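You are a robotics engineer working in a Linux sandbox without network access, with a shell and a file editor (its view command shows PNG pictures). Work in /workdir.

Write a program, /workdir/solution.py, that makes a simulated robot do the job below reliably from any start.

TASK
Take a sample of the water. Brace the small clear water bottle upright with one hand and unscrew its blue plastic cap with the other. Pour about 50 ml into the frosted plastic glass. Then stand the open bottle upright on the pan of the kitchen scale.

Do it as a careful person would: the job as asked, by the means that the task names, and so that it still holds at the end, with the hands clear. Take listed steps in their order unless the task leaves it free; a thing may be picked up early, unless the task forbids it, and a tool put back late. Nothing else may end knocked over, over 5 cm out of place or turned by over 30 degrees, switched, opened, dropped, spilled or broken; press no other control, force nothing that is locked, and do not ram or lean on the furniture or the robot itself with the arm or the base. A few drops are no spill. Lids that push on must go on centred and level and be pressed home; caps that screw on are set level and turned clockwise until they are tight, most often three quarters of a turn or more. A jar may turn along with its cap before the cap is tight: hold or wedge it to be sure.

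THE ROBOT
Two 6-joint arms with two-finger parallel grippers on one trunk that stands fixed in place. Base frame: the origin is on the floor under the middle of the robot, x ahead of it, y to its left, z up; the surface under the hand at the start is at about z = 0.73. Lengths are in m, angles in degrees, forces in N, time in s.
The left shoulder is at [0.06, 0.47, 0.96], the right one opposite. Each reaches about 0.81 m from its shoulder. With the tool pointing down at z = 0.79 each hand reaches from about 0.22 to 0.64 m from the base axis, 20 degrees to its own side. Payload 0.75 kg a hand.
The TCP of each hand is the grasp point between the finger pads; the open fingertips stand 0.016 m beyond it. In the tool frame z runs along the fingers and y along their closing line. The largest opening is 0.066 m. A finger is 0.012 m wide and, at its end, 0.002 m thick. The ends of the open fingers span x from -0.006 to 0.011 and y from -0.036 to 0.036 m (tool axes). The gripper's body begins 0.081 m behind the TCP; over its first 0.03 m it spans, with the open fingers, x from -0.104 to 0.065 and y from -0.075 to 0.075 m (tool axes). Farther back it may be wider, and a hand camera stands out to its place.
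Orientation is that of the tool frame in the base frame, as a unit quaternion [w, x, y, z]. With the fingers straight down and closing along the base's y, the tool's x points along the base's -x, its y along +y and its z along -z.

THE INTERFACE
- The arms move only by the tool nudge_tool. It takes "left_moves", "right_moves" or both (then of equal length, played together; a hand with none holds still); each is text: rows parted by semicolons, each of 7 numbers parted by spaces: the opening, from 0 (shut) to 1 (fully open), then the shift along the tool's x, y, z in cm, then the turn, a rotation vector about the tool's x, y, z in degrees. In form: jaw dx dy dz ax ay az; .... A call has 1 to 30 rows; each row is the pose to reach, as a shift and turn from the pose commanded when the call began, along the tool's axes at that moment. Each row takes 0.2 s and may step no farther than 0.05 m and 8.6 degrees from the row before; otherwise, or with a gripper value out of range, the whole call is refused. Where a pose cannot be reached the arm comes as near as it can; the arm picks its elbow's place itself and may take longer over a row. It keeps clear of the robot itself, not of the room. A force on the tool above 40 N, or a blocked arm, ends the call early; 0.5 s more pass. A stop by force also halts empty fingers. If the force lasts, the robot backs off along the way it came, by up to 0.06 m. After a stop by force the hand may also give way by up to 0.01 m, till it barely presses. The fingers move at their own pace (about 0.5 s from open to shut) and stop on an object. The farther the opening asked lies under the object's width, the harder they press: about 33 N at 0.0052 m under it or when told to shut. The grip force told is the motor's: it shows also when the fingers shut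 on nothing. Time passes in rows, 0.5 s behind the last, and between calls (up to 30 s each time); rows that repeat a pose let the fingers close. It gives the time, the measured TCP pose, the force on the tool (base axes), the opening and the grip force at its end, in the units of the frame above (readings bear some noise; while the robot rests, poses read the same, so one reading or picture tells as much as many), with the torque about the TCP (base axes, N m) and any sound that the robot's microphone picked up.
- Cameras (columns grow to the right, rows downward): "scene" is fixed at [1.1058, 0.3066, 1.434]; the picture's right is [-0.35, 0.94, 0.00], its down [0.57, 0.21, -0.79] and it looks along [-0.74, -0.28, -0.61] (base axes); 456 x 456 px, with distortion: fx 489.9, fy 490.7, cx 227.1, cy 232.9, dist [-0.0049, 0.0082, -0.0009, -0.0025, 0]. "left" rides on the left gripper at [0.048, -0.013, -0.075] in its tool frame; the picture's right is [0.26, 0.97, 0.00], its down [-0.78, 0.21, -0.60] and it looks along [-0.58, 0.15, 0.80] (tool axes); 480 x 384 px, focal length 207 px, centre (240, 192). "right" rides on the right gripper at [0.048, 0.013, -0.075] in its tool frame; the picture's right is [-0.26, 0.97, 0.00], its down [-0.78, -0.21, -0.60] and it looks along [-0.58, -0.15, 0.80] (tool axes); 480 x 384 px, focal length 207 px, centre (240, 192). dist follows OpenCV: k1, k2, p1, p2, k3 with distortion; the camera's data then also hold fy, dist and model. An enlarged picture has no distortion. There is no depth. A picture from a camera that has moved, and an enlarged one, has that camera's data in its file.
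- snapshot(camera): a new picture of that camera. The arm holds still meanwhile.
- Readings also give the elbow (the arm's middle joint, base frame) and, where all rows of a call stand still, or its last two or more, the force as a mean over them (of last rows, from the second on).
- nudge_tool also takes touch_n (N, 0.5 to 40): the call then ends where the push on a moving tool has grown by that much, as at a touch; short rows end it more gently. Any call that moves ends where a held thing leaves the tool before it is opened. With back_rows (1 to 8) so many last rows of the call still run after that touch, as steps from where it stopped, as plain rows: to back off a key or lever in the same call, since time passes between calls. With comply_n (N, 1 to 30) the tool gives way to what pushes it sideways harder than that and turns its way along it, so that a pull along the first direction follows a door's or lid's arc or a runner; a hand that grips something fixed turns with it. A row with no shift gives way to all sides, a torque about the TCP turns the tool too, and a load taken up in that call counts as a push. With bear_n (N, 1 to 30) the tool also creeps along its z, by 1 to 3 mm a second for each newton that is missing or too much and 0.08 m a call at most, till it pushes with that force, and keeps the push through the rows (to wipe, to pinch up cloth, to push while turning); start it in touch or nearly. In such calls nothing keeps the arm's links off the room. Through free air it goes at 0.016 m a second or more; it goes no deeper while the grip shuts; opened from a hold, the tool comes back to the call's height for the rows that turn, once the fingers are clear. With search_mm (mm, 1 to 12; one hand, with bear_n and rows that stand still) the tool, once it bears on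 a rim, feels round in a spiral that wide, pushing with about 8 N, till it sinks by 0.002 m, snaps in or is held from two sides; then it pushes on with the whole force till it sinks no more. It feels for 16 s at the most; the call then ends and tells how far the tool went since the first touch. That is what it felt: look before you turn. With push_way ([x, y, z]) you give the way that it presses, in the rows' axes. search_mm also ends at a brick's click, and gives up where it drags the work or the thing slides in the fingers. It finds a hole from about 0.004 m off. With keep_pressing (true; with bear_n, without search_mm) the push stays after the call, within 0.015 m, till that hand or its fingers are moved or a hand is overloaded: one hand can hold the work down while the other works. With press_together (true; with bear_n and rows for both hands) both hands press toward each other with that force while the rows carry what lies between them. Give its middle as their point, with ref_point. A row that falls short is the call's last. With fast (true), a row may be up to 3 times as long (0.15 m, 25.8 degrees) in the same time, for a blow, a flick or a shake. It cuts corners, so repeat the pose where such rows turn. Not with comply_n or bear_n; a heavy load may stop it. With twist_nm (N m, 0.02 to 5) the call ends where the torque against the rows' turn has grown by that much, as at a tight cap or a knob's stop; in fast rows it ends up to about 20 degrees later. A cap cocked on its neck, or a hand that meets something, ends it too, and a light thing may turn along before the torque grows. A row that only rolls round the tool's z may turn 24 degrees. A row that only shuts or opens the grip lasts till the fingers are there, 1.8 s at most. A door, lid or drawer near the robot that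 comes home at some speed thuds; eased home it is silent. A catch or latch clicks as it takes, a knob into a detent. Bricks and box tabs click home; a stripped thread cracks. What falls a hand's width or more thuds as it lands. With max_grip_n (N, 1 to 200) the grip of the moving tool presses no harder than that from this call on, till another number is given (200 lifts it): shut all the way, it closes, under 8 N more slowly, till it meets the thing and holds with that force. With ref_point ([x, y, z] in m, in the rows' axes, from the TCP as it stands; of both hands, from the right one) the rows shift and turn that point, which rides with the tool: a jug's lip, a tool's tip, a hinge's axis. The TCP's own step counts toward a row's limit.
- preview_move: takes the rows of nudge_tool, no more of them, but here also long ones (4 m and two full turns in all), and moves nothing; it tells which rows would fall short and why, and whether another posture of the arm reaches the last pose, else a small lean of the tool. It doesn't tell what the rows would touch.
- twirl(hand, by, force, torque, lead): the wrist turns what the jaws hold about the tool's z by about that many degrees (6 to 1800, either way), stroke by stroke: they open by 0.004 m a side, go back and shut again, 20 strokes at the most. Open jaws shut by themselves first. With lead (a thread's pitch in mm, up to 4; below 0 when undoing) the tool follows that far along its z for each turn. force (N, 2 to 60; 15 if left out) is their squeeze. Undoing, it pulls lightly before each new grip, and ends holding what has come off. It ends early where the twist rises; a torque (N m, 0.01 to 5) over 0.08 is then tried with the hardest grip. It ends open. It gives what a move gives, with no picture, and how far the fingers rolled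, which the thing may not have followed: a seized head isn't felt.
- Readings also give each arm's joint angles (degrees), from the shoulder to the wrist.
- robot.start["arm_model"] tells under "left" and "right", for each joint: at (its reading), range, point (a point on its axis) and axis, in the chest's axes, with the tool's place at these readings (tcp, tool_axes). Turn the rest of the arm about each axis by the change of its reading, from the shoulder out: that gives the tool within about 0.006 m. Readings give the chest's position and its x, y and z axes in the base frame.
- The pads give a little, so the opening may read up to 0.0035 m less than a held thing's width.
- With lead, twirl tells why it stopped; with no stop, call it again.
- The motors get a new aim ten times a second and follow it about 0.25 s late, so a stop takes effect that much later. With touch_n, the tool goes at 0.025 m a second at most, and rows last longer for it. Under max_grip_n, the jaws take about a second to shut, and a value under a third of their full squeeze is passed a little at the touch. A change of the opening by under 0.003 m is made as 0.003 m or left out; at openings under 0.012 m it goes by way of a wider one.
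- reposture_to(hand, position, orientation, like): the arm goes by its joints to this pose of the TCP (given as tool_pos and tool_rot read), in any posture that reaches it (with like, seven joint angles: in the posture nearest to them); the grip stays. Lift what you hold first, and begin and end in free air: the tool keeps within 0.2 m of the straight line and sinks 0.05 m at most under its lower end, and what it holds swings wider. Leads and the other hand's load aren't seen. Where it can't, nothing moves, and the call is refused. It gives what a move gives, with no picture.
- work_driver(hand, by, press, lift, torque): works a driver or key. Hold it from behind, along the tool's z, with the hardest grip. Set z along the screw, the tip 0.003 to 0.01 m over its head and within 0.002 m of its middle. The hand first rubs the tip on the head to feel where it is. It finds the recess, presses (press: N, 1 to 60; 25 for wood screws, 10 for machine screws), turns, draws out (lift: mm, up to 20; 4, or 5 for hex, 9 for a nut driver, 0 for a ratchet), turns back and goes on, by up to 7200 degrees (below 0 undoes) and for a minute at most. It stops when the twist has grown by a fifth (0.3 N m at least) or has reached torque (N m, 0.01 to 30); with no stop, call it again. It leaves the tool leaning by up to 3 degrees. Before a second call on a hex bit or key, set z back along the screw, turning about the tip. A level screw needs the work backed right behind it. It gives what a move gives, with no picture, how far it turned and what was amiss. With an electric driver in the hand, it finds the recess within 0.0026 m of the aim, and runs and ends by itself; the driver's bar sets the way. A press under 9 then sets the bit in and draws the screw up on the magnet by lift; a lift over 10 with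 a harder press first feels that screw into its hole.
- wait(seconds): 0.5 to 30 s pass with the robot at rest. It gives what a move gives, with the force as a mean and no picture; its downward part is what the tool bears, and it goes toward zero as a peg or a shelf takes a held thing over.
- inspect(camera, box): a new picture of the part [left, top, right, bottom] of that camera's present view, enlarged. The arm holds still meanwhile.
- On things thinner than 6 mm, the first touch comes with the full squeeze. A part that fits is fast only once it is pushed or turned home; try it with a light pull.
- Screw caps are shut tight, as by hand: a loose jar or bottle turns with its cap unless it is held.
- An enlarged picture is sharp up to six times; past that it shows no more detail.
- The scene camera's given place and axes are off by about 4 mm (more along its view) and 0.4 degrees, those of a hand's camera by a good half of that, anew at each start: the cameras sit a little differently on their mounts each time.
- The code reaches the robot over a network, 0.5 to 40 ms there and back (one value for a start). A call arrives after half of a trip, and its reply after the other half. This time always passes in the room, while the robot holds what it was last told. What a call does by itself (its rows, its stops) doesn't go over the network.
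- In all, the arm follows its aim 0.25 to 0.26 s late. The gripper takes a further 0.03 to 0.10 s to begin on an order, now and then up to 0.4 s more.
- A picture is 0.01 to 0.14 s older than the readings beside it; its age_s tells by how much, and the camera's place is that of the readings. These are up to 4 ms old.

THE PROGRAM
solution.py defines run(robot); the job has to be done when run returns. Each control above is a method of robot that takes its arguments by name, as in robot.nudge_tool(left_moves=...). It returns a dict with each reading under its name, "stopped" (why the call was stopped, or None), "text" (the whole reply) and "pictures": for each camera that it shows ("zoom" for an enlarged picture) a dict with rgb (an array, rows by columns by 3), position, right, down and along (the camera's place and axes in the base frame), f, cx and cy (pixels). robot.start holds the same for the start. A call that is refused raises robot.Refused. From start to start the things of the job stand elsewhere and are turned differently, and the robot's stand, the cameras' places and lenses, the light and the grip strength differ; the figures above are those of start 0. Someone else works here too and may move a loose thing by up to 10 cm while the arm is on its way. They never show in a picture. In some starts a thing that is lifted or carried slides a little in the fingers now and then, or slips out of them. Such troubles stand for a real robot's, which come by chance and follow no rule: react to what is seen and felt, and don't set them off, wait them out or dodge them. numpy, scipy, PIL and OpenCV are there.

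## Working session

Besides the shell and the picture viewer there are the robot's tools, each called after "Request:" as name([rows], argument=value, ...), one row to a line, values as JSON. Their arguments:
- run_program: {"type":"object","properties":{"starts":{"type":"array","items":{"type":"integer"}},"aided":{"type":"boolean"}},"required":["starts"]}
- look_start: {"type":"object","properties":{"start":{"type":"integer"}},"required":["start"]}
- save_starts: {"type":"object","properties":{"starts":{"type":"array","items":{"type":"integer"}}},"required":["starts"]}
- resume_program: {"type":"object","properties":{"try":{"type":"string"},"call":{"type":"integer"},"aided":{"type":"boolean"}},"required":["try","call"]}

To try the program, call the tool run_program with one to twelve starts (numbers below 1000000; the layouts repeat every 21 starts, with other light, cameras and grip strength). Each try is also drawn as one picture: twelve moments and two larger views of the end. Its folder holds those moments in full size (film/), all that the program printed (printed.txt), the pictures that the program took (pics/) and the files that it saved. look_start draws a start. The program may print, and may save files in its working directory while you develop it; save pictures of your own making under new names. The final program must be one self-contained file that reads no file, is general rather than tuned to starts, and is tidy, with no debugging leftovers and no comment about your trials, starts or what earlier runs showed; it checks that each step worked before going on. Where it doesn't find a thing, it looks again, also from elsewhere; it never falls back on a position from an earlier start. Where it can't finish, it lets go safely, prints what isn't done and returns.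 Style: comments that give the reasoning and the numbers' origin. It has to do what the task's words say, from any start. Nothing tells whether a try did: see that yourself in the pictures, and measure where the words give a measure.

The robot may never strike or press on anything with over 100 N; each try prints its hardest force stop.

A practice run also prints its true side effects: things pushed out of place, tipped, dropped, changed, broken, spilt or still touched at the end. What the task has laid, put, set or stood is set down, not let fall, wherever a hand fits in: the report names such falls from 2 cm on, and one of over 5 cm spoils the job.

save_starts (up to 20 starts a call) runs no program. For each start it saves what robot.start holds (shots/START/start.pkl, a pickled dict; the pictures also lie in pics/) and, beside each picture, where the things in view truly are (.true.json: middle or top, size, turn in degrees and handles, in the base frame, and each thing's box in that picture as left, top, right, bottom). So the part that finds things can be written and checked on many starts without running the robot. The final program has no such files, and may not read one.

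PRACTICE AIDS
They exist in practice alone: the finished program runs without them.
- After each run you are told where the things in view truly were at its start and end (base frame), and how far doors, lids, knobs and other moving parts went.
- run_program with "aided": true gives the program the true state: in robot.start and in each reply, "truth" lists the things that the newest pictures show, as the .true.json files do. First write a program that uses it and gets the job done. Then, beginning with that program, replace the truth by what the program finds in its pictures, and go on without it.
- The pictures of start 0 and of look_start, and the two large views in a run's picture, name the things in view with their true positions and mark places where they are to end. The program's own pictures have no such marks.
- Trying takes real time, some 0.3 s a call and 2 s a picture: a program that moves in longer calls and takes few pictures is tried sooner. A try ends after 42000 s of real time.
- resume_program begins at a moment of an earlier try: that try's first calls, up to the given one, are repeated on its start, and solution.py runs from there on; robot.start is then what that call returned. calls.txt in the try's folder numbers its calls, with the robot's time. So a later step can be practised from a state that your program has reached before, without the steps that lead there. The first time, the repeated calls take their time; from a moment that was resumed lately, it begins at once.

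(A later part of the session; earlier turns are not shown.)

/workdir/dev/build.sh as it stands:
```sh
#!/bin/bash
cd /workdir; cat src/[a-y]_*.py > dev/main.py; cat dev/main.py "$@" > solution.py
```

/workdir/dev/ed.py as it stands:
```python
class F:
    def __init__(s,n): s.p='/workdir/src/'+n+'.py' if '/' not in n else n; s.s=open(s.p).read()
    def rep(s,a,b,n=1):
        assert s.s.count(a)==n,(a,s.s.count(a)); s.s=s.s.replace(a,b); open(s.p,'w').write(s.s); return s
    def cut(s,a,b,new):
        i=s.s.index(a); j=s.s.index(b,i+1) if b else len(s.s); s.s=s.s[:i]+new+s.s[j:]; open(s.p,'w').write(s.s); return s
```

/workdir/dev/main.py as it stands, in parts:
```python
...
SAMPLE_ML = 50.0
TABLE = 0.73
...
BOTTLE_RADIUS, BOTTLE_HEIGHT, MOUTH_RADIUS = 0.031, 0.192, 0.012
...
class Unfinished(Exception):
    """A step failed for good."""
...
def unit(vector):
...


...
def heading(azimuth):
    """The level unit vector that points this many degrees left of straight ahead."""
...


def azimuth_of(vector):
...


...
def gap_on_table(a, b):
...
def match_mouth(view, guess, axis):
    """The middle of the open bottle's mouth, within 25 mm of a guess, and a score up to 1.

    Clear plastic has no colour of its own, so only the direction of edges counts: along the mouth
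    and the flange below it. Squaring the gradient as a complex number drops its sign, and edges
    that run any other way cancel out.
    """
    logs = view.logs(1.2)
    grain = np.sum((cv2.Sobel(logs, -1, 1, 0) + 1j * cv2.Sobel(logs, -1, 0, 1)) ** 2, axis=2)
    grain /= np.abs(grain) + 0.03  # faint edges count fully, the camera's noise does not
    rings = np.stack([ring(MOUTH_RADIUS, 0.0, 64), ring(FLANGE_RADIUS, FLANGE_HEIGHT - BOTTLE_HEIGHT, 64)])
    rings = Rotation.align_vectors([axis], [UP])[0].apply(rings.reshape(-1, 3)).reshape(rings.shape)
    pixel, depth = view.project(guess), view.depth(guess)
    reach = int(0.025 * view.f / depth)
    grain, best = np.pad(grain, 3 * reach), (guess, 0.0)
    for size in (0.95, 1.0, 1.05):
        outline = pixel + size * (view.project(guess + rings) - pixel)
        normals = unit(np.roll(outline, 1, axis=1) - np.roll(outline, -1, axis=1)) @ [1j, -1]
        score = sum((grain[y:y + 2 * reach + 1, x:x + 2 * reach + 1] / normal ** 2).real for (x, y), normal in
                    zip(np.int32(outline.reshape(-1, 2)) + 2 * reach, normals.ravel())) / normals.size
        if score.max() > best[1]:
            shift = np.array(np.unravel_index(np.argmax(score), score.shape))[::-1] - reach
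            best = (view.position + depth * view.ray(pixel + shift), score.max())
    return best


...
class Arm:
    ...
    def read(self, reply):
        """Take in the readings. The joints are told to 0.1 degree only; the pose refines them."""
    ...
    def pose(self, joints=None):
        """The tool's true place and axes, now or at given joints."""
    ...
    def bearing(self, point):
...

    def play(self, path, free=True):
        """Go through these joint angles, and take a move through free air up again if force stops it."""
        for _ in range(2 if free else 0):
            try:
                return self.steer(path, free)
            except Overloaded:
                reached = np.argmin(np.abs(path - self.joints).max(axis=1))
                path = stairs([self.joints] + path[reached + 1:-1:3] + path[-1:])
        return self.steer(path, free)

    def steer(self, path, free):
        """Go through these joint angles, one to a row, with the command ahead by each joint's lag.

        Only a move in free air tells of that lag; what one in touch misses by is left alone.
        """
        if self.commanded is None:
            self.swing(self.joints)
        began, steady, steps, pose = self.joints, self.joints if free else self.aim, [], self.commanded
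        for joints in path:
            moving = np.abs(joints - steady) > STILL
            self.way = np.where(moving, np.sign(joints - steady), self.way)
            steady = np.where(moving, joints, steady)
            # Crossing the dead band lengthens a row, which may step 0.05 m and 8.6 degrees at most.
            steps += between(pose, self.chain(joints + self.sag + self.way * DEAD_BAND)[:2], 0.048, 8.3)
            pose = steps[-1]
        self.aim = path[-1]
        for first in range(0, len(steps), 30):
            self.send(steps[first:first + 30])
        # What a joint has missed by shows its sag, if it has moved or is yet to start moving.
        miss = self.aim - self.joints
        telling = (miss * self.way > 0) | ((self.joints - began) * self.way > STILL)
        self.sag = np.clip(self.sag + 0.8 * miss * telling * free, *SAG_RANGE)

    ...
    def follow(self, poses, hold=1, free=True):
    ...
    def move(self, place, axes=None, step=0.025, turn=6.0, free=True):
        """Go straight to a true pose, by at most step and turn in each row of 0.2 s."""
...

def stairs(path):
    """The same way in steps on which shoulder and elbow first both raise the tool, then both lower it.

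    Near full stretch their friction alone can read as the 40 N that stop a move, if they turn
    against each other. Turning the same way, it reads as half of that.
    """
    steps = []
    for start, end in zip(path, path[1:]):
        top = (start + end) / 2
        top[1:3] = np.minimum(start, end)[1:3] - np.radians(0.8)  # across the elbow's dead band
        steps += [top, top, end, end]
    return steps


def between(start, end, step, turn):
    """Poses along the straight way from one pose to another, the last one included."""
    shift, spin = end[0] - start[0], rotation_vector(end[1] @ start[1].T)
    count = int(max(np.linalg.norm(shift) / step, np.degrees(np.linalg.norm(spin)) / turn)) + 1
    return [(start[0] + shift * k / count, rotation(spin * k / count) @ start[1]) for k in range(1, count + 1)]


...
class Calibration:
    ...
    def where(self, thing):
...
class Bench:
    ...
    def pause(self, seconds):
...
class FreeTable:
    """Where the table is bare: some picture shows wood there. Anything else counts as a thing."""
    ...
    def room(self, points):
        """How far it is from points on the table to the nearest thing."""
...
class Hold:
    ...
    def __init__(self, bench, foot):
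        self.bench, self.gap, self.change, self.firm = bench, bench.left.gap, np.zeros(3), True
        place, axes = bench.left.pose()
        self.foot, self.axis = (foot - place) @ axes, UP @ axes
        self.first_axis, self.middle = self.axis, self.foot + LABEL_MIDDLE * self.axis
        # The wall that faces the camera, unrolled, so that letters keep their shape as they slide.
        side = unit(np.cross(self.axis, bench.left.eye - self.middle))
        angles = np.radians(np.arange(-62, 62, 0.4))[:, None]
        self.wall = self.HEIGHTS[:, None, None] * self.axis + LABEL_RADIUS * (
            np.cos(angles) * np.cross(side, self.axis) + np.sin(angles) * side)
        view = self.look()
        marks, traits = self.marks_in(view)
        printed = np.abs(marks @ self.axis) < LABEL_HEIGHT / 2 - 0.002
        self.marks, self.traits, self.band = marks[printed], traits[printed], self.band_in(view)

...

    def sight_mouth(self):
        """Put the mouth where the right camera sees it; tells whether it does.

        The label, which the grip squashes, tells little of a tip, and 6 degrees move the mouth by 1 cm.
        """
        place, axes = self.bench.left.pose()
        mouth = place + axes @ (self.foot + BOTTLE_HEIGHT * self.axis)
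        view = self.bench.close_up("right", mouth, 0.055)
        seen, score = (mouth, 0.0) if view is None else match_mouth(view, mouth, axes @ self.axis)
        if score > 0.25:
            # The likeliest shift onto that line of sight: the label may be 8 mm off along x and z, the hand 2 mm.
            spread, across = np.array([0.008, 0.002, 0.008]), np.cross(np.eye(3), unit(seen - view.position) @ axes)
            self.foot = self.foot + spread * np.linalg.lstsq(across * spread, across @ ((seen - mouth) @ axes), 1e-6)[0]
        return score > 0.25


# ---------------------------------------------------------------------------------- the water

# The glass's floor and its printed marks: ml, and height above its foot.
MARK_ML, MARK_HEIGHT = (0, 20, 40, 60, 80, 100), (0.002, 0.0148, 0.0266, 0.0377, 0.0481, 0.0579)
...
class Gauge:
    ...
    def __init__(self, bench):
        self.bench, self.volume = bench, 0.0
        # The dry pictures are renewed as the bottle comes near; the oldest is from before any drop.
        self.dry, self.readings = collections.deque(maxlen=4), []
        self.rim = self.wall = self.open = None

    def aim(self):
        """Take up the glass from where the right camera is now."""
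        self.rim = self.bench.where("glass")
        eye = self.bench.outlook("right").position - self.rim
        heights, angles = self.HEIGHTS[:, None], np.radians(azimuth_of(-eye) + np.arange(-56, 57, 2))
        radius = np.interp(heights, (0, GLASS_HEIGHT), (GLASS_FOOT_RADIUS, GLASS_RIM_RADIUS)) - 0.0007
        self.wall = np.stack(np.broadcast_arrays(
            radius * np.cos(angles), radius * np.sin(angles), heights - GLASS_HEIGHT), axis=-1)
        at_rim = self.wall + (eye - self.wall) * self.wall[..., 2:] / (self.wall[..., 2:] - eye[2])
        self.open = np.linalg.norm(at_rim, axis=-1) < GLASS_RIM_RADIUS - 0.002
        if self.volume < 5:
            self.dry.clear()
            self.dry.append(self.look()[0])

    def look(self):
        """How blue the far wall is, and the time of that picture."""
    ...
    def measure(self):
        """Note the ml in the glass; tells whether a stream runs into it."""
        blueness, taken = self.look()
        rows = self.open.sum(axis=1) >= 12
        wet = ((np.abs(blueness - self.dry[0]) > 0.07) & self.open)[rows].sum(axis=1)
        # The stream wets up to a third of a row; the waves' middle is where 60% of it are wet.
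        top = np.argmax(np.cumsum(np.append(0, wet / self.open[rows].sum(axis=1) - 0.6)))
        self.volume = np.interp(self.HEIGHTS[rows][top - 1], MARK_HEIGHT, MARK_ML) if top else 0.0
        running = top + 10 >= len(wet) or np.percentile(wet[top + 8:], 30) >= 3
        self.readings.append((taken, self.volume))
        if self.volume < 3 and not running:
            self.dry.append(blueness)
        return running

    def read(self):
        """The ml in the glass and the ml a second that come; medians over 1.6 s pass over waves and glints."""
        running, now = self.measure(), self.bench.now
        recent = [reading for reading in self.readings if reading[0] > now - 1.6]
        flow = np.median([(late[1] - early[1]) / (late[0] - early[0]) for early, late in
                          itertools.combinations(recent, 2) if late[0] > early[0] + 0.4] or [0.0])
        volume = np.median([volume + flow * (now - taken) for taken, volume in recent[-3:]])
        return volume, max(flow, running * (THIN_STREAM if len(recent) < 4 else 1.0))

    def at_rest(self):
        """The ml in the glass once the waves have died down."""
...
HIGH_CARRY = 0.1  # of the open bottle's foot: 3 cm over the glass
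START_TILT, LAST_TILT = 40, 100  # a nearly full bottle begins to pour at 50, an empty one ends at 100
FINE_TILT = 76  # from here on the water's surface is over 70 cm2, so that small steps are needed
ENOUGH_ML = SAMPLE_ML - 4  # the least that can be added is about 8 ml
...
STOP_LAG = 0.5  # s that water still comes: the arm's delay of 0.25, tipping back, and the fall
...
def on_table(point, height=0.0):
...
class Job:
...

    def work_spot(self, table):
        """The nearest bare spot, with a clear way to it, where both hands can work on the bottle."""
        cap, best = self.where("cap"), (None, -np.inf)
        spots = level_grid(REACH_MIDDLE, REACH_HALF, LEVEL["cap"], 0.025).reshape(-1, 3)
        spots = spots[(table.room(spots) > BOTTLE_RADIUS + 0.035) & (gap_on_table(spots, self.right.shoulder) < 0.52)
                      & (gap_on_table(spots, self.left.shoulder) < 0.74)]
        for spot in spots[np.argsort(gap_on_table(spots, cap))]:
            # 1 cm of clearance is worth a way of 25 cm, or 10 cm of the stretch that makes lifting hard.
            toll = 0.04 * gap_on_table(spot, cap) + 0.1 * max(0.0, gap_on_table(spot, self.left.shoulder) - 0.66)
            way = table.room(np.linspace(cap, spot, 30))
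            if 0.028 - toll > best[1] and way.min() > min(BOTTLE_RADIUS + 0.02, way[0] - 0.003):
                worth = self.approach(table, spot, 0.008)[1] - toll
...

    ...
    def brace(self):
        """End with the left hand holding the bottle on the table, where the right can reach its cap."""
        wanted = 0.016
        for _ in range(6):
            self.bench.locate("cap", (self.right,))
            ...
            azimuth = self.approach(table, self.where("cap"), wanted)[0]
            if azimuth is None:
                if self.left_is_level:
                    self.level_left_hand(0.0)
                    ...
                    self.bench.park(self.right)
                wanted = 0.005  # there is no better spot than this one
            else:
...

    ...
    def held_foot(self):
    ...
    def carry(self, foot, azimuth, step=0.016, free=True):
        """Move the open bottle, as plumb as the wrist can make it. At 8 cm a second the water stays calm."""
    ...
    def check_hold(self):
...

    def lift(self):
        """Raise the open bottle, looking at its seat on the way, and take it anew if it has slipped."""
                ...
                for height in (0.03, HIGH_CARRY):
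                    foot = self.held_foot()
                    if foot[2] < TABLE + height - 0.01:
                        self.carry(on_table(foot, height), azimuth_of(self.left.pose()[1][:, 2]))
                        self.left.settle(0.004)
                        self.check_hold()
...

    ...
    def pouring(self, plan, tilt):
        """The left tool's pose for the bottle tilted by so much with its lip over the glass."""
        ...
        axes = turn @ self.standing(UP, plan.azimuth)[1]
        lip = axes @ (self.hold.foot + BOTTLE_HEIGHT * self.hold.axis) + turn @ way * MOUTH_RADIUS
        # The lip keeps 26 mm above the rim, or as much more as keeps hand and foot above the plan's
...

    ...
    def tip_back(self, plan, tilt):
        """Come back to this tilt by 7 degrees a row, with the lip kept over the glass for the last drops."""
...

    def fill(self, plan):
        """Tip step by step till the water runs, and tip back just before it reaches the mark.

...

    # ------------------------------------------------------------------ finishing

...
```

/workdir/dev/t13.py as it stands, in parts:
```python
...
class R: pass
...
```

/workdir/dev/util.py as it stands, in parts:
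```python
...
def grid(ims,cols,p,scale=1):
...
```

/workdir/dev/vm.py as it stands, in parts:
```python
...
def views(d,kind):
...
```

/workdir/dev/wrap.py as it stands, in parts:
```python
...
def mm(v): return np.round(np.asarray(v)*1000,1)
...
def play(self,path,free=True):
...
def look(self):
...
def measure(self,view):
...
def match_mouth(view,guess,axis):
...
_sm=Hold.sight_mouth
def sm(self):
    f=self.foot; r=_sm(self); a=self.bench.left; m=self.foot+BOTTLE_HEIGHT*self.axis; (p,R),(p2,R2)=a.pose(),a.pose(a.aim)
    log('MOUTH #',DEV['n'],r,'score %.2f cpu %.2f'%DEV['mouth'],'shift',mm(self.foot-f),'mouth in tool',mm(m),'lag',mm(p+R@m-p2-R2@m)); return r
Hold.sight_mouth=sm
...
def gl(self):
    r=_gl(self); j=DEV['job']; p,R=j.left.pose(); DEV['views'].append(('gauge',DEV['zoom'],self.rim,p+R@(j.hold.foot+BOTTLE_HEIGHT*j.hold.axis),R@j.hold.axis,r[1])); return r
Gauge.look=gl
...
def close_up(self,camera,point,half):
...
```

```bash
cd /workdir; cat > /tmp/e.py <<'E'
import sys; sys.path.insert(0,'dev')
from ed import F
a=F('c_arm')
a.cut('def stairs(path):','def between(','')
a.cut('''    def play(self, path, free=True):''','''    def steer(self''','''    def play(self, path, free=True):
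        """Go through these joint angles, and take a move through free air up again if force stops it.

        At a long stretch the joints' friction alone can read as the 40 N that stop a move.
        """
        for _ in range(2 if free else 0):
            try:
                return self.steer(path, free)
            except Overloaded:
                path = path[np.argmin(np.abs(path - self.joints).max(axis=1)):]
        return self.steer(path, free)

''')
F('b_see').rep('''        if score.max() > best[1]:
            shift = np.array(np.unravel_index(np.argmax(score), score.shape))[::-1] - reach
''','''        # The bottle's ribs score up to 0.3 and the mouth 0.35 to 0.7, so each cm from the guess costs 0.08.
        score -= 8 * depth / view.f * np.hypot(*np.ogrid[-reach:reach + 1, -reach:reach + 1])
        if score.max() > best[1]:
            shift = np.array(np.unravel_index(np.argmax(score), score.shape))[::-1] - reach
''')
w=F('f_water')
w.cut('''    def sight_mouth(self):''','''

# ---------------------------------------------------------------------------------- the water''','''    def mouth(self):
        return self.foot + BOTTLE_HEIGHT * self.axis + self.mouth_trim

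    def sight_mouth(self):
        """Put the mouth where the right camera sees it, or else leave that to the label.

        The label, which the grip squashes, tells little of a tip, and 6 degrees move the mouth by 1 cm.
        """
        place, axes = self.bench.left.pose()
        mouth = place + axes @ self.mouth()
        view = self.bench.close_up("right", mouth, 0.055)
        seen, score = (mouth, 0.0) if view is None else match_mouth(view, mouth, axes @ self.axis)
        if score > 0.28:
            # The likeliest shift onto that line of sight: the label may be 8 mm off along x and z, the hand 2 mm.
            spread, across = np.array([0.008, 0.002, 0.008]), np.cross(np.eye(3), unit(seen - view.position) @ axes)
            miss = (seen - mouth) @ axes + self.mouth_trim
            self.mouth_trim = spread * np.linalg.lstsq(across * spread, across @ miss, rcond=1e-6)[0]
''')
w.rep('''        self.bench, self.gap, self.change, self.firm = bench, bench.left.gap, np.zeros(3), True
''','''        self.bench, self.gap, self.firm = bench, bench.left.gap, True
        self.change, self.mouth_trim = np.zeros(3), np.zeros(3)
''')
w.rep('''        self.rim = self.wall = self.open = None''','''        self.rim = self.wall = self.open = self.latest = self.still = None''')
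w.rep('''            self.dry.append(self.look()[0])
''','''            self.dry.append(self.look()[0])
        self.still = None
''')
w.cut('''        blueness, taken = self.look()
        rows''','''    def read(self):''','''        self.latest, taken = self.look()
        rows = self.open.sum(axis=1) >= 12

        def changed_since(earlier):
            return ((np.abs(self.latest - earlier) > 0.07) & self.open)[rows].sum(axis=1)

        # The stream wets up to a third of a row; the waves' middle is where 60% of it are wet.
        top = np.argmax(np.cumsum(np.append(0, changed_since(self.dry[0]) / self.open[rows].sum(axis=1) - 0.6)))
        self.volume = np.interp(self.HEIGHTS[rows][top - 1], MARK_HEIGHT, MARK_ML) if top else 0.0
        # Drops that an earlier pour has left on the wall are no stream.
        above = changed_since(self.dry[0] if self.still is None else self.still)[top + 8:]
        running = len(above) < 3 or np.percentile(above, 30) >= 3
        self.readings.append((taken, self.volume))
        if self.volume < 3 and not running:
            self.dry.append(self.latest)
        return running

''')
w.rep('''            self.measure()
        return np.median''','''            self.measure()
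        self.still = self.latest
        return np.median''')
g=F('g_job')
g.rep('''START_TILT, LAST_TILT =''','''EASY_STRETCH = 0.66  # from the left shoulder; 5 cm farther out it can stall under the full bottle
START_TILT, LAST_TILT =''')
g.rep('''            # 1 cm of clearance is worth a way of 25 cm, or 10 cm of the stretch that makes lifting hard.
            toll = 0.04 * gap_on_table(spot, cap) + 0.1 * max(0.0, gap_on_table(spot, self.left.shoulder) - 0.66)
''','''            # 1 cm of clearance is worth a way of 25 cm, or 5 cm of overstretch.
            toll = 0.04 * gap_on_table(spot, cap) + 0.2 * self.overstretch(spot)
''')
g.rep('''    def work_spot(self, table):''','''    def overstretch(self, point):
        return max(0.0, gap_on_table(point, self.left.shoulder) - EASY_STRETCH)

    def work_spot(self, table):''')
g.rep('''        wanted = 0.016
''','''        wanted, slack = 0.016, 0.02
''').rep('''            if azimuth is None:
                if self.left_is_level:''','''            if azimuth is None or self.overstretch(self.where("cap")) > slack:
                if self.left_is_level:''').rep('''                wanted = 0.005  # there is no better spot than this one''','''                wanted, slack = 0.005, 0.09  # there is no better spot than this one''')
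g.rep('''                    foot = self.held_foot()
                    if foot[2] < TABLE + height - 0.01:
                        self.carry(on_table(foot, height), azimuth_of(self.left.pose()[1][:, 2]))
''','''                    foot = self.held_foot()
                    if foot[2] < TABLE + height - 0.01:
                        self.carry(on_table(self.drawn_in(foot), height), azimuth_of(self.left.pose()[1][:, 2]))
''').rep('''    def lift(self):''','''    def drawn_in(self, foot):
        """The place toward the left shoulder where lifting gets easy, or as far as the table is bare."""
        way = foot - np.linspace(0, self.overstretch(foot), 8)[:, None] * heading(self.left.bearing(foot))
        bare = np.append(FreeTable(self.bench).room(way[1:]) > BOTTLE_RADIUS + 0.012, False)
        return way[np.argmin(bare)]

    def lift(self):''')
g.rep('''lip = axes @ (self.hold.foot + BOTTLE_HEIGHT * self.hold.axis) + turn''','''lip = axes @ self.hold.mouth() + turn''')
g.cut('''    def fill(self, plan):''','''    # ------------------------------------------------------------------ finishing''','''    def tip_on(self, plan, tilt):
        """Tip on from this tilt, step by step, till the water is about to reach the mark; returns that tilt.

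        Past the first drops each degree lets up to 15 ml more out, and 4 degrees give 10 ml a second.
        """
        stepped, flow = self.bench.now, 0.0
        while tilt < LAST_TILT:
            if flow < 1:
                self.check_hold()
                self.hold.sight_mouth()
            volume, flow = self.gauge.read()
            missing = SAMPLE_ML - volume
            if missing < 2 + flow * STOP_LAG:  # running water reads about 2 ml low
                return tilt
            if flow < 1 or (missing > 4 * flow and self.bench.now > stepped + 1):
                tilt += 2 if missing > 25 and tilt < FINE_TILT else 1
                self.left.follow([self.pouring(plan, tilt)], hold=0)
                stepped = self.bench.now
            else:
                self.bench.pause(0.1)
        raise Unfinished(f"the bottle gave only {self.gauge.volume:.0f} ml")

    def fill(self, plan):
        """Pour, read the calm water, and top it up if it falls short; returns the ml."""
        tilt = START_TILT
        for _ in range(4):
            tilt = max(self.tip_on(plan, tilt) - 14, START_TILT - 10)  # far enough back to stop the stream at once
            self.tip_back(plan, tilt)
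            volume = self.gauge.at_rest()
            if volume > ENOUGH_ML:
                break
        return volume

''')
d=F('/workdir/dev/wrap.py')
d.rep("f=self.foot; r=_sm(self); a=self.bench.left; m=self.foot+BOTTLE_HEIGHT*self.axis;","r=_sm(self); a=self.bench.left; m=self.mouth();").rep("'shift',mm(self.foot-f)","'trim',mm(self.mouth_trim)").rep("p+R@(j.hold.foot+BOTTLE_HEIGHT*j.hold.axis)","p+R@j.hold.mouth()")
E
python3 /tmp/e.py; dev/build.sh dev/wrap.py; python3 - <<'E'
import sys; sys.path.insert(0,'dev')
from vm import *
for d in sorted(glob.glob('runs/027*')):
    o=[]
    for v,g,a,r in views(d,'mouth'):
        p,s=match_mouth(v,g,a); o.append('%.2f%s'%(s,'' if np.linalg.norm(p-r[0])<.002 else '(%.0f)'%(1000*np.linalg.norm(p-g))))
    print(d,*o)
E
cat dev/t18.py | head -30
```

```text
runs/027_start2 0.57 0.56 0.67 0.67 0.65 0.69 0.67 0.69 0.63 0.71 0.62 0.55 0.60 0.58 0.61 0.59 0.45 0.35 0.43 0.41 0.37 0.39 0.40 0.42 0.36 0.23(5)
runs/027_start4 0.67 0.67 0.64 0.64 0.68 0.68 0.67 0.68 0.70 0.67 0.67 0.65 0.58 0.54 0.51 0.45 0.45 0.47 0.46 0.41 0.42 0.41 0.36 0.38 0.33 0.35
runs/027_start5 0.59 0.66 0.55 0.65 0.61 0.68 0.68 0.69 0.66 0.64 0.64 0.63 0.62 0.58 0.63 0.56 0.49 0.42 0.43 0.46 0.42 0.42 0.48 0.33 0.43
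runs/027_start6 0.60 0.58 0.62 0.72 0.72 0.76 0.70 0.66 0.68 0.67 0.64 0.63 0.53 0.60 0.62 0.51 0.44 0.46 0.46 0.38 0.36 0.40 0.38
import sys,json; sys.path.insert(0,'dev')
import main
from t13 import *
def mock_table(j,s):
    T=FreeTable.__new__(FreeTable); b=j.bench; T.glass=b.where('glass'); T.grid=level_grid(REACH_MIDDLE,REACH_HALF+.1,TABLE,T.CELL)
    bare=(T.grid[...,0]>.2)&(T.grid[...,0]<.85)
    for c in('scene','left','right'):
      for t in json.load(open(f'shots/{s}/pics/000_{c}.true.json'))['things']:
        if t['name'] in('still water bottle','frosted plastic glass','bottle cap','kitchen scale pan','plastic spoon'): continue
        if 'size' not in t: t['size']=[.08,.08]
        d=(T.grid-t['centre'])@rotation(UP*np.radians(t.get('yaw',0)))
        bare&=~((np.abs(d[...,0])<t['size'][0]/2+.008)&(np.abs(d[...,1])<t['size'][1]/2+.008))
    solid=~bare
    bare=np.uint8(bare); low=bare|(gap_on_table(T.grid,b.where('scale'))<.165)
    T.to_any,T.to_tall=(cv2.distanceTransform(m,cv2.DIST_L2,5)*T.CELL for m in(bare,low)); return T
def perturbed(s,rng,what):
    j=job(s); T=mock_table(j,s)
    for _ in range(200):
        p=j.where(what)+heading(rng.uniform(0,360))*rng.uniform(.03,.1); other=j.where('glass' if what=='cap' else 'cap')
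        if T.look_up(T.to_any,p)>.045 and gap_on_table(p,other)>.085 and p[0]>.27: break
    j.bench.calibration.new_spot(what,p); return j,mock_table(j,s)
if __name__=='__main__':
  for pitch in map(int,sys.argv[1:]):
    main.GRIP_PITCH=pitch; rng=np.random.default_rng(0); bad=0; W=[]
    for s in range(21):
      for what in(None,'glass','glass','glass','cap'):
        if what: j,T=perturbed(s,rng,what)
        else: j=job(s); T=mock_table(j,s)
        cap=j.where('cap'); a=j.approach(T,cap,.016)
        if a[0] is None:
```

Request:
run_program(starts=[4,8,9,10,11,13], aided=true)

```text
start 4: the program ran to its end; ended at 400 s after 451 calls; force stops 0; side effects: none; picture: runs/029_start4/film.png
truly, at the start (base frame, m): still water bottle middle [0.422, -0.141, 0.826], turned -63.0 degrees; frosted plastic glass middle [0.452, 0.172, 0.763], turned 83.0 degrees; kitchen scale pan top [0.61, 0.068, 0.748], turned 0.0 degrees; bottle cap middle [0.422, -0.141, 0.918], turned -63.0 degrees; wooden cube middle [0.555, 0.295, 0.75], turned -78.0 degrees; kitchen scale middle [0.61, 0.05, 0.739], turned 0.0 degrees; plastic spoon middle [0.267, -0.496, 0.785], turned -149.0 degrees; large plastic mug middle [0.251, -0.49, 0.773], turned 120.0 degrees; wooden cube middle [0.585, 0.355, 0.75], turned -63.0 degrees
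truly, at the end (base frame, m): still water bottle middle [0.613, 0.069, 0.844], turned 0.0 degrees; frosted plastic glass middle [0.452, 0.172, 0.763], turned 83.0 degrees; kitchen scale pan top [0.61, 0.068, 0.748], turned 0.0 degrees; plastic spoon middle [0.267, -0.496, 0.785], turned -149.0 degrees; large plastic mug middle [0.251, -0.49, 0.773], turned 120.0 degrees; kitchen scale middle [0.61, 0.05, 0.739], turned 0.0 degrees; bottle cap middle [0.333, -0.289, 0.738], turned 84.0 degrees; kitchen scale tare button middle [0.665, -0.036, 0.749], slid to -0.0 (shut 0.0, open 0.002); wooden cube middle [0.68, 0.212, 0.75], turned -82.0 degrees; steel nail middle [0.307, -0.714, 0.835], turned -97.0 degrees; funnel middle [0.85, 0.1, 0.792], turned -70.0 degrees
truly, parts that move: kitchen scale tare button slides from 0 (shut) to 2 (open) mm: -0 at the start, -0 to -0 on the way, -0 at the end; measuring tape hook slides from 0 (shut) to 45 (open) mm: -0 at the start, -0 to -0 on the way, -0 at the end
taking the bottle anew: the bottle has slipped
trying again: the bottle has slipped
trying again: the bottle has slipped
trying again: the bottle has slipped
taking the bottle anew: the bottle has slipped
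poured 50 ml
done

start 8: the program ran to its end; ended at 185 s after 163 calls; force stops 5, the hardest at 40 N; side effects: none; picture: runs/029_start8/film.png
truly, at the start (base frame, m): still water bottle middle [0.37, -0.118, 0.826], turned -98.0 degrees; frosted plastic glass middle [0.464, 0.132, 0.763], turned 48.0 degrees; kitchen scale pan top [0.61, 0.118, 0.748], turned 0.0 degrees; bottle cap middle [0.37, -0.118, 0.918], turned -98.0 degrees; plastic spoon middle [0.267, -0.446, 0.785], turned -149.0 degrees; large plastic mug middle [0.251, -0.439, 0.773], turned 120.0 degrees
truly, at the end (base frame, m): still water bottle middle [0.368, -0.111, 0.826], turned -97.0 degrees; frosted plastic glass middle [0.464, 0.132, 0.763], turned 48.0 degrees; kitchen scale pan top [0.61, 0.118, 0.748], turned 0.0 degrees; plastic spoon middle [0.267, -0.446, 0.785], turned -149.0 degrees; large plastic mug middle [0.251, -0.439, 0.773], turned 120.0 degrees; steel nail middle [0.308, -0.663, 0.835], turned -97.0 degrees; bottle cap middle [0.406, -0.315, 0.738], turned 36.0 degrees; kitchen scale middle [0.61, 0.1, 0.739], turned 0.0 degrees; tape measure middle [0.501, -0.678, 0.747], turned -143.0 degrees; tape lock slider middle [0.469, -0.697, 0.747], slid to 0.0 (shut 0.0, open 0.007); polystyrene foam block middle [0.3, -0.752, 0.776], turned -97.0 degrees; kitchen scale tare button middle [0.665, 0.014, 0.749], slid to -0.0 (shut 0.0, open 0.002); plastic bowl middle [0.694, -0.424, 0.761], turned -90.0 degrees
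truly, parts that move: tape lock slider slides from 0 (shut) to 7 (open) mm: 0 at the start, 0 to 0 on the way, 0 at the end; kitchen scale tare button slides from 0 (shut) to 2 (open) mm: -0 at the start, -0 to -0 on the way, -0 at the end; measuring tape hook slides from 0 (shut) to 45 (open) mm: -0 at the start, -0 to -0 on the way, -0 at the end
taking the bottle anew: the bottle has slipped
trying again: the left arm stopped: stopped in row 5 (left hand): the force on the tool passed its limit at 40 N (the readings are from after the stop); the commanded pose is now the measured one
taking the bottle anew: the bottle has slipped
trying again: the left arm stopped: stopped in row 4 (left hand): the force on the tool passed its limit at 40 N (the readings are from after the stop); the commanded pose is now the measured one
taking the bottle anew: the bottle has slipped
trying again: the left arm stopped: stopped in row 4 (left hand): the force on the tool passed its limit at 40 N (the readings are from after the stop); the commanded pose is now the measured one
taking the bottle anew: the bottle has slipped
trying again: the left arm stopped: stopped in row 4 (left hand): the force on the tool passed its limit at 40 N (the readings are from after the stop); the commanded pose is now the measured one
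taking the bottle anew: the bottle has slipped
giving up: the left arm stopped: stopped in row 7 (left hand): the force on the tool passed its limit at 40 N (the readings are from after the stop); the commanded pose is now the measured one. Not done: pouring the sample, standing the bottle on the scale

start 9: the program ran to its end; ended at 268 s after 323 calls; force stops 0; side effects: none; picture: runs/029_start9/film.png
truly, at the start (base frame, m): still water bottle middle [0.437, -0.057, 0.826], turned -22.0 degrees; frosted plastic glass middle [0.348, 0.144, 0.763], turned 109.0 degrees; kitchen scale pan top [0.61, 0.168, 0.748], turned 0.0 degrees; bottle cap middle [0.437, -0.057, 0.918], turned -22.0 degrees; plastic spoon middle [0.267, -0.396, 0.785], turned -149.0 degrees; large plastic mug middle [0.251, -0.39, 0.773], turned 120.0 degrees; kitchen scale middle [0.61, 0.15, 0.739], turned 0.0 degrees
truly, at the end (base frame, m): still water bottle middle [0.608, 0.17, 0.844], turned 21.0 degrees; frosted plastic glass middle [0.348, 0.144, 0.763], turned 109.0 degrees; kitchen scale pan top [0.61, 0.168, 0.748], turned 0.0 degrees; plastic spoon middle [0.267, -0.396, 0.785], turned -149.0 degrees; steel nail middle [0.307, -0.614, 0.835], turned -97.0 degrees; large plastic mug middle [0.251, -0.39, 0.773], turned 120.0 degrees; kitchen scale middle [0.61, 0.15, 0.739], turned 0.0 degrees; steel nail middle [0.303, -0.658, 0.835], turned -97.0 degrees; wooden cube middle [0.555, 0.395, 0.75], turned -78.0 degrees; bottle cap middle [0.427, -0.312, 0.738], turned 104.0 degrees; wooden cube middle [0.68, 0.312, 0.75], turned -82.0 degrees; kitchen scale tare button middle [0.665, 0.064, 0.749], slid to -0.0 (shut 0.0, open 0.002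); wooden cube middle [0.585, 0.455, 0.75], turned -63.0 degrees; wooden cube middle [0.485, 0.51, 0.75], turned -49.0 degrees; tape measure middle [0.501, -0.629, 0.747], turned -143.0 degrees; tape lock slider middle [0.469, -0.648, 0.747], slid to 0.0 (shut 0.0, open 0.007)
truly, parts that move: tape lock slider slides from 0 (shut) to 7 (open) mm: 0 at the start, 0 to 0 on the way, 0 at the end; kitchen scale tare button slides from 0 (shut) to 2 (open) mm: -0 at the start, -0 to -0 on the way, -0 at the end; measuring tape hook slides from 0 (shut) to 45 (open) mm: -0 at the start, -0 to -0 on the way, -0 at the end
taking the bottle anew: the bottle has slipped
poured 48 ml
done

start 10: the program ran to its end; ended at 287 s after 346 calls; force stops 0; side effects: none; picture: runs/029_start10/film.png
truly, at the start (base frame, m): still water bottle middle [0.335, 0.016, 0.826], turned -153.0 degrees; frosted plastic glass middle [0.353, 0.18, 0.763], turned 109.0 degrees; kitchen scale pan top [0.61, 0.118, 0.748], turned 0.0 degrees; bottle cap middle [0.335, 0.016, 0.918], turned -153.0 degrees
truly, at the end (base frame, m): still water bottle middle [0.61, 0.117, 0.844], turned -100.0 degrees; frosted plastic glass middle [0.353, 0.18, 0.763], turned 109.0 degrees; kitchen scale pan top [0.61, 0.118, 0.748], turned 0.0 degrees; plastic spoon middle [0.267, -0.446, 0.785], turned -149.0 degrees; large plastic mug middle [0.251, -0.439, 0.773], turned 120.0 degrees; kitchen scale middle [0.61, 0.1, 0.739], turned 0.0 degrees; bottle cap middle [0.347, -0.353, 0.738], turned -41.0 degrees; wooden cube middle [0.555, 0.345, 0.75], turned -78.0 degrees; steel nail middle [0.308, -0.663, 0.835], turned -97.0 degrees; wooden cube middle [0.68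, 0.262, 0.75], turned -82.0 degrees; steel nail middle [0.303, -0.707, 0.835], turned -97.0 degrees; wooden cube middle [0.585, 0.405, 0.75], turned -63.0 degrees; kitchen scale tare button middle [0.665, 0.014, 0.749], slid to -0.0 (shut 0.0, open 0.002); wooden cube middle [0.485, 0.46, 0.75], turned -49.0 degrees; tape measure middle [0.501, -0.678, 0.747], turned -143.0 degrees; tape lock slider middle [0.469, -0.697, 0.747], slid to 0.0 (shut 0.0, open 0.007)
truly, parts that move: tape lock slider slides from 0 (shut) to 7 (open) mm: 0 at the start, 0 to 0 on the way, 0 at the end; kitchen scale tare button slides from 0 (shut) to 2 (open) mm: -0 at the start, -0 to -0 on the way, -0 at the end; measuring tape hook slides from 0 (shut) to 45 (open) mm: -0 at the start, -0 to -0 on the way, -0 at the end
poured 49 ml
done

start 11: the program ran to its end; ended at 240 s after 313 calls; force stops 2, the hardest at 40 N; side effects: none; picture: runs/029_start11/film.png
truly, at the start (base frame, m): still water bottle middle [0.342, -0.067, 0.826], turned 147.0 degrees; frosted plastic glass middle [0.441, 0.177, 0.763], turned -149.0 degrees; kitchen scale pan top [0.61, 0.068, 0.748], turned 0.0 degrees; bottle cap middle [0.342, -0.067, 0.918], turned 147.0 degrees
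truly, at the end (base frame, m): still water bottle middle [0.61, 0.059, 0.844], turned -135.0 degrees; frosted plastic glass middle [0.441, 0.177, 0.763], turned -149.0 degrees; kitchen scale pan top [0.61, 0.068, 0.748], turned 0.0 degrees; plastic spoon middle [0.267, -0.496, 0.785], turned -149.0 degrees; large plastic mug middle [0.251, -0.489, 0.773], turned 120.0 degrees; kitchen scale middle [0.61, 0.05, 0.739], turned 0.0 degrees; kitchen scale tare button middle [0.665, -0.036, 0.749], slid to -0.0 (shut 0.0, open 0.002); bottle cap middle [0.422, -0.254, 0.738], turned -76.0 degrees; steel nail middle [0.308, -0.713, 0.835], turned -97.0 degrees; wooden cube middle [0.68, 0.212, 0.75], turned -82.0 degrees
truly, parts that move: kitchen scale tare button slides from 0 (shut) to 2 (open) mm: -0 at the start, -0 to -0 on the way, -0 at the end; measuring tape hook slides from 0 (shut) to 45 (open) mm: -0 at the start, -0 to -0 on the way, -0 at the end
taking the bottle anew: the bottle has slipped
trying again: the left arm stopped: stopped in row 4 (left hand): the force on the tool passed its limit at 40 N (the readings are from after the stop); the commanded pose is now the measured one
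taking the bottle anew: the bottle has slipped
trying again: the left arm stopped: stopped in row 3 (left hand): the force on the tool passed its limit at 40 N (the readings are from after the stop); the commanded pose is now the measured one
poured 51 ml
done

start 13: the program ran to its end; ended at 235 s after 297 calls; force stops 0; side effects: none; picture: runs/029_start13/film.png
truly, at the start (base frame, m): still water bottle middle [0.466, -0.17, 0.826], turned 96.0 degrees; frosted plastic glass middle [0.419, 0.054, 0.763], turned 137.0 degrees; kitchen scale pan top [0.61, 0.068, 0.748], turned 0.0 degrees; bottle cap middle [0.466, -0.17, 0.918], turned 96.0 degrees; plastic spoon middle [0.267, -0.496, 0.785], turned -149.0 degrees; large plastic mug middle [0.251, -0.49, 0.773], turned 120.0 degrees
truly, at the end (base frame, m): still water bottle middle [0.608, 0.069, 0.844], turned 144.0 degrees; frosted plastic glass middle [0.419, 0.054, 0.763], turned 137.0 degrees; kitchen scale pan top [0.61, 0.068, 0.748], turned 0.0 degrees; plastic spoon middle [0.267, -0.496, 0.785], turned -149.0 degrees; large plastic mug middle [0.251, -0.49, 0.773], turned 120.0 degrees; kitchen scale middle [0.61, 0.05, 0.739], turned 0.0 degrees; bottle cap middle [0.367, -0.313, 0.738], turned -114.0 degrees; wooden cube middle [0.68, 0.212, 0.75], turned -82.0 degrees; kitchen scale tare button middle [0.665, -0.036, 0.749], slid to -0.0 (shut 0.0, open 0.002); steel nail middle [0.307, -0.714, 0.835], turned -97.0 degrees; steel nail middle [0.303, -0.758, 0.835], turned -97.0 degrees; funnel middle [0.85, 0.1, 0.792], turned -70.0 degrees; steel nail middle [0.295, -0.803, 0.835], turned -97.0 degrees
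truly, parts that move: kitchen scale tare button slides from 0 (shut) to 2 (open) mm: -0 at the start, -0 to -0 on the way, -0 at the end; measuring tape hook slides from 0 (shut) to 45 (open) mm: -0 at the start, -0 to -0 on the way, -0 at the end
poured 57 ml
done
```

```bash
cd /workdir; f(){ grep -vE "^LABEL|sight |MOUTH|GAUGE|TEXT" runs/$1/log.txt | sed -E 's/ dq \[[^]]*\]//; s/ sag \[[^]]*\]//'; }; f 029_start8 | awk '/<< close_on_bottle/{f=1} f' | head -48 | cut -c1-175; for s in 4 9 11; do echo == $s; grep -E "HELD|>> close_on|>> unscrew|>> pour" runs/029_start$s/log.txt | grep -E -B1 "SLIPPED|>>" | grep -v "^--" | cut -c1-165; done
```

```text
#75 t=78.3 << close_on_bottle True bottle [0.37, -0.118, 0.826] -98.0 0 @ 78.2
#75 t=78.3 << grip_bottle None bottle [0.37, -0.118, 0.826] -98.0 0 @ 78.2
#75 t=78.3 >> unscrew
#75 t=78.4 >> take_cap 90 -160 25
#76 t=83.6   r.glide at [ 374. -113. 1014.] off [ 0.7 -0.4 -3.7] gap 0.066 F [-9.4, -12.3, -5.5] q [ 50.  24.  66.  -6.  91. 160.]
#77 t=84.5   r.move at [ 374. -112. 1018.] off [ 0.8 -0.2 -1.3] gap 0.066 F [-0.8, -2.0, -6.5] q [ 50.  24.  65.  -6.  91. 160.]
#77 t=84.5   r.settle at [ 374. -112. 1018.] off [ 0.8 -0.2 -1.3] gap 0.066 F [-0.8, -2.0, -6.5] q [ 50.  24.  65.  -6.  91. 160.]
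#79 t=86.3   r.move at [ 374. -112.  966.] off [-0.8  0.7  0.3] gap 0.066 F [0.9, 1.2, 5.8] q [ 51.  24.  74.  -6.  81. 160.]
#79 t=86.3   r.settle at [ 374. -112.  966.] off [-0.8  0.7  0.3] gap 0.066 F [0.9, 1.2, 5.8] q [ 51.  24.  74.  -6.  81. 160.]
#81 t=87.7   r.move at [ 375. -111.  929.] off [ 0.6  1.6 -0.8] gap 0.066 F [0.0, 1.9, 6.5] q [ 50.  26.  79.  -6.  75. 160.]
#82 t=88.6   r.settle at [ 374. -113.  929.] off [-0.1 -0.3 -0.8] gap 0.066 F [9.9, 13.3, -0.4] q [ 50.  26.  79.  -6.  76. 160.]
#84 t=89.6   r.move at [ 374. -113.  927.] off [-0.4 -0.3 -2. ] gap 0.066 F [11.9, 15.7, -0.4] q [ 50.  26.  79.  -6.  75. 160.]
#85 t=90.5   r.settle at [ 374. -113.  929.] off [-0.4 -0.1 -0.2] gap 0.066 F [3.0, 3.9, -6.5] q [ 50.  26.  79.  -6.  75. 160.]
#86 t=93.7   r.grip at [ 373. -112.  931.] off [-1.2  0.9  1.7] gap 0.0297 F [-0.3, 0.9, -2.0] q [ 50.  26.  79.  -5.  75. 160.]
#86 t=93.7 << take_cap True bottle [0.371, -0.119, 0.826] -98.0 0 @ 93.7
#89 t=105.2   r.move at [ 374. -113.  945.] off [-0.8 -0.  -0. ] gap 0.0297 F [0.3, 1.2, -8.8] q [  50.   25.   77.   -5.   78. -160.]
#90 t=106.9   r.move at [ 374. -114.  997.] off [-0.1 -1.8  1.9] gap 0.0297 F [7.0, 8.6, -1.3] q [  50.   23.   70.   -6.   87. -160.]
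#90 t=106.9 << unscrew None bottle [0.371, -0.119, 0.826] -98.0 1 @ 106.9
#90 t=106.9 >> lay_cap_down
#91 t=112.2   r.glide at [ 410. -310.  994.] off [ 0.1 -0.4  2.2] gap 0.0297 F [12.7, 7.0, -0.1] q [26.  5. 97. -6. 77. -1.]
#92 t=114.8   r.move at [ 411. -310.  771.] off [ 1.4 -0.4  1.9] gap 0.0297 F [2.9, 0.9, 5.8] q [ 26.  27. 113.  -6.  40.   1.]
#92 t=114.8   r.settle at [ 411. -310.  771.] off [ 1.4 -0.4  1.9] gap 0.0297 F [2.9, 0.9, 5.8] q [ 26.  27. 113.  -6.  40.   1.]
#93 t=116.3   r.move at [ 411. -310.  753.] off [0.6 0.2 2. ] gap 0.0297 F [2.2, 0.4, 13.0] q [ 26.  30. 113.  -6.  37.   0.]
#93 t=116.3   r.sink at [ 411. -310.  753.] off [0.6 0.2 2. ] gap 0.0297 F [2.2, 0.4, 13.0] q [ 26.  30. 113.  -6.  37.   0.]
#94 t=118.4   r.release at [ 410. -310.  750.] off [-0.5 -0.3 -1.2] gap 0.0657 F [2.0, -0.1, 6.2] q [ 26.  30. 114.  -6.  36.   0.]
#95 t=121.5   r.move at [ 408. -308. 1029.] off [-2.1  1.9 -0.6] gap 0.0657 F [0.4, 0.4, -8.4] q [27.  4. 91. -6. 85. -0.]
#96 t=123.4   r.glide at [ 356. -417. 1051.] off [-0.   0.6  0.6] gap 0.0657 F [12.5, 3.6, 2.9] q [ 12. -12. 106.  -6.  86.   0.]
#96 t=123.4 << lay_cap_down None bottle [0.371, -0.119, 0.826] -98.0 1 @ 123.4
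#96 t=123.4 >> pour
#96 t=123.4 >> lift
HELD # 97 gap 0.0507 marks 503 band -57.1 SLIPPED change [ 0.1 -0.1] [ 1.1 -0.2] true-believed in tool [56.3 -4.4  4.5] tilt 1 believed 0.2
#97 t=123.5 >> put_back
HELD # 98 gap 0.0507 marks 503 band -57.0 SLIPPED change [ 0. -0.] [ 1.  -0.2] true-believed in tool [64.8 -4.4  4.5] tilt 1 believed 0.2
#98 t=123.7 >> set_down [ 0.3729 -0.1122  0.73  ] -71.8528584936917
#99 t=124.9   l.move at [ 375. -117.  839.] off [ 4.8 -9.5 39.5] gap 0.0507 F [-0.3, 0.1, 20.1] q [ 56.  55.  84. -18. -43.  15.]
#105 t=130.4   l.settle at [ 376. -116.  837.] off [ 5.  -8.4 37.8] gap 0.0507 F [1.7, -8.7, 26.2] q [ 56.  55.  84. -17. -42.  14.]
   RAISE move the left arm stopped: stopped in row 5 (left hand): the force on the tool passed its limit at 40 N (the readings are from after the stop); the commanded pose is 
   RAISE set_down the left arm stopped: stopped in row 5 (left hand): the force on the tool passed its limit at 40 N (the readings are from after the stop); the commanded pose
   RAISE put_back the left arm stopped: stopped in row 5 (left hand): the force on the tool passed its limit at 40 N (the readings are from after the stop); the commanded pose
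   RAISE lift the left arm stopped: stopped in row 5 (left hand): the force on the tool passed its limit at 40 N (the readings are from after the stop); the commanded pose is 
   RAISE pour the left arm stopped: stopped in row 5 (left hand): the force on the tool passed its limit at 40 N (the readings are from after the stop); the commanded pose is 
#106 t=131.7 >> pour
#106 t=131.7 >> lift
HELD # 107 gap 0.0507 marks 503 band -60.1 SLIPPED change [-0.8 -1.2] [6.7 0.1] true-believed in tool [66.6 -4.5  3.3] tilt 0 believed 4.2
#107 t=131.8 >> put_back
HELD # 108 gap 0.0507 marks 503 band -60.1 SLIPPED change [-1.7 -1.1] [5.2 0.4] true-believed in tool [67.3 -4.5  3.3] tilt 0 believed 4.2
#108 t=132.0 >> set_down [ 0.3729 -0.1122  0.73  ] -71.8528584936917
#109 t=132.7   l.swing at [ 375. -118.  836.] off [0.2 0.4 0. ] gap 0.0507 F [7.0, -12.6, 3.9] q [ 56.  55.  84. -17. -42.  14.]
== 4
#92 t=104.3 >> close_on_bottle [ 0.393  -0.1006  0.73  ] -69.72507815169494
#110 t=123.5 >> unscrew
#134 t=172.7 >> pour
HELD # 135 gap 0.0524 marks 862 band -0.3 firm change [ 0.4 -0.3] [ 1.1 -0.4] true-believed in tool [-1.1  1.6  3.5] tilt 0 believed 0.7
HELD # 138 gap 0.055 marks 862 band 34.3 SLIPPED change [28.6  1.7] [-9.2 -1.2] true-believed in tool [2.4 1.7 6.2] tilt 8 believed 10.6
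HELD # 139 gap 0.055 marks 862 band 34.2 SLIPPED change [31.   4.7] [-5.5 -2.2] true-believed in tool [-0.   1.7  3.4] tilt 8 believed 6.9
#142 t=181.5 >> close_on_bottle [ 0.3928 -0.0987  0.73  ] -69.72507815169494
HELD # 208 gap 0.0512 marks 793 band -0.9 firm change [ 3.3 -4.4] [-3.7 -5.4] true-believed in tool [1.7 0.2 3.8] tilt 59 believed 58.1
HELD # 212 gap 0.051 marks 793 band 0.5 SLIPPED change [ 4.1 -6.3] [-10.6  -5.6] true-believed in tool [2.5 0.4 4.2] tilt 58 believed 58.9
#216 t=236.2 >> pour
HELD # 217 gap 0.0508 marks 793 band 0.9 firm change [ 4.5 -6.2] [-9.9 -5.5] true-believed in tool [1.9 0.9 4.1] tilt 3 believed 1.2
HELD # 225 gap 0.0508 marks 793 band 0.9 SLIPPED change [ 3.9 -6.3] [-11.   -5.7] true-believed in tool [2.6 0.8 3.4] tilt 1 believed 1.8
#227 t=252.8 >> pour
HELD # 235 gap 0.0508 marks 793 band 0.9 firm change [-11.8 -10.9] [-6.3 -6.4] true-believed in tool [1.9 1.1 3.7] tilt 1 believed 0.3
HELD # 238 gap 0.051 marks 793 band 0.9 SLIPPED change [ 4.1 -6.5] [-10.7  -5.5] true-believed in tool [3.3 0.7 3.7] tilt 39 believed 39.4
#241 t=273.7 >> pour
HELD # 242 gap 0.0508 marks 793 band 0.9 SLIPPED change [-11.8 -11.1] [-6.5 -6.3] true-believed in tool [2.7 2.  4.1] tilt 3 believed 0.7
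HELD # 243 gap 0.0508 marks 793 band 0.9 SLIPPED change [ 4.1 -6.4] [-10.7  -5.4] true-believed in tool [2.6 2.  4. ] tilt 3 believed 0.8
#254 t=296.5 >> close_on_bottle [ 0.3979 -0.1137  0.73  ] -69.72507815169494
== 9
#88 t=104.3 >> close_on_bottle [ 0.3454 -0.1196  0.73  ] -74.23670752548654
#99 t=116.6 >> unscrew
#120 t=163.1 >> pour
HELD # 121 gap 0.0502 marks 462 band 0.3 firm change [ 0.2 -0.1] [0.7 0.1] true-believed in tool [-0.3 -1.3 -1.2] tilt 0 believed 0.3
HELD # 127 gap 0.0499 marks 462 band 19.0 SLIPPED change [-2.6 -2.8] [-6.4 -0.4] true-believed in tool [-2.9 -1.1  1.6] tilt 6 believed 0.0
HELD # 128 gap 0.0499 marks 462 band 18.9 SLIPPED change [-2.4 -2.3] [-5.4 -0.6] true-believed in tool [-5.6 -1.1  1.6] tilt 6 believed 0.0
#131 t=175.4 >> close_on_bottle [ 0.3462 -0.1224  0.73  ] -74.23670752548654
== 11
#63 t=68.9 >> close_on_bottle [ 0.3445 -0.0627  0.73  ] -81.90357076880528
#77 t=84.1 >> unscrew
#110 t=141.9 >> pour
HELD # 111 gap 0.0516 marks 419 band -58.6 SLIPPED change [-0.3  0.1] [0.1 0.6] true-believed in tool [57.9 -4.1  4.3] tilt 0 believed 0.3
HELD # 112 gap 0.0516 marks 419 band -58.5 SLIPPED change [-0.3  0.1] [0.  0.6] true-believed in tool [66.6 -4.1  4.3] tilt 0 believed 0.3
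#120 t=150.1 >> pour
HELD # 121 gap 0.0516 marks 419 band -70.7 SLIPPED change [-13.4  -2. ] [1.1 5.2] true-believed in tool [67.1 -3.9  2.8] tilt 1 believed 3.5
HELD # 122 gap 0.0516 marks 419 band -70.7 SLIPPED change [-13.3  -1.9] [1.4 5.1] true-believed in tool [69.1 -3.9  2.8] tilt 1 believed 3.5
#131 t=159.0 >> pour
```

```bash
cd /workdir; python3 - <<'E'
import sys; sys.path.insert(0,'dev')
from vm import *
ims=[]
for d,ii in(('029_start8',(0,1)),('029_start11',(0,1)),('029_start9',(0,3)),('029_start4',(0,2,-12,-1))):
    L=list(views('runs/'+d,'hold'))
    for i in ii: ims.append(L[i][0].rgb[:,90:400])
grid(ims,5,'/tmp/m.png',1.1)
E
```

```text
(no output)
```

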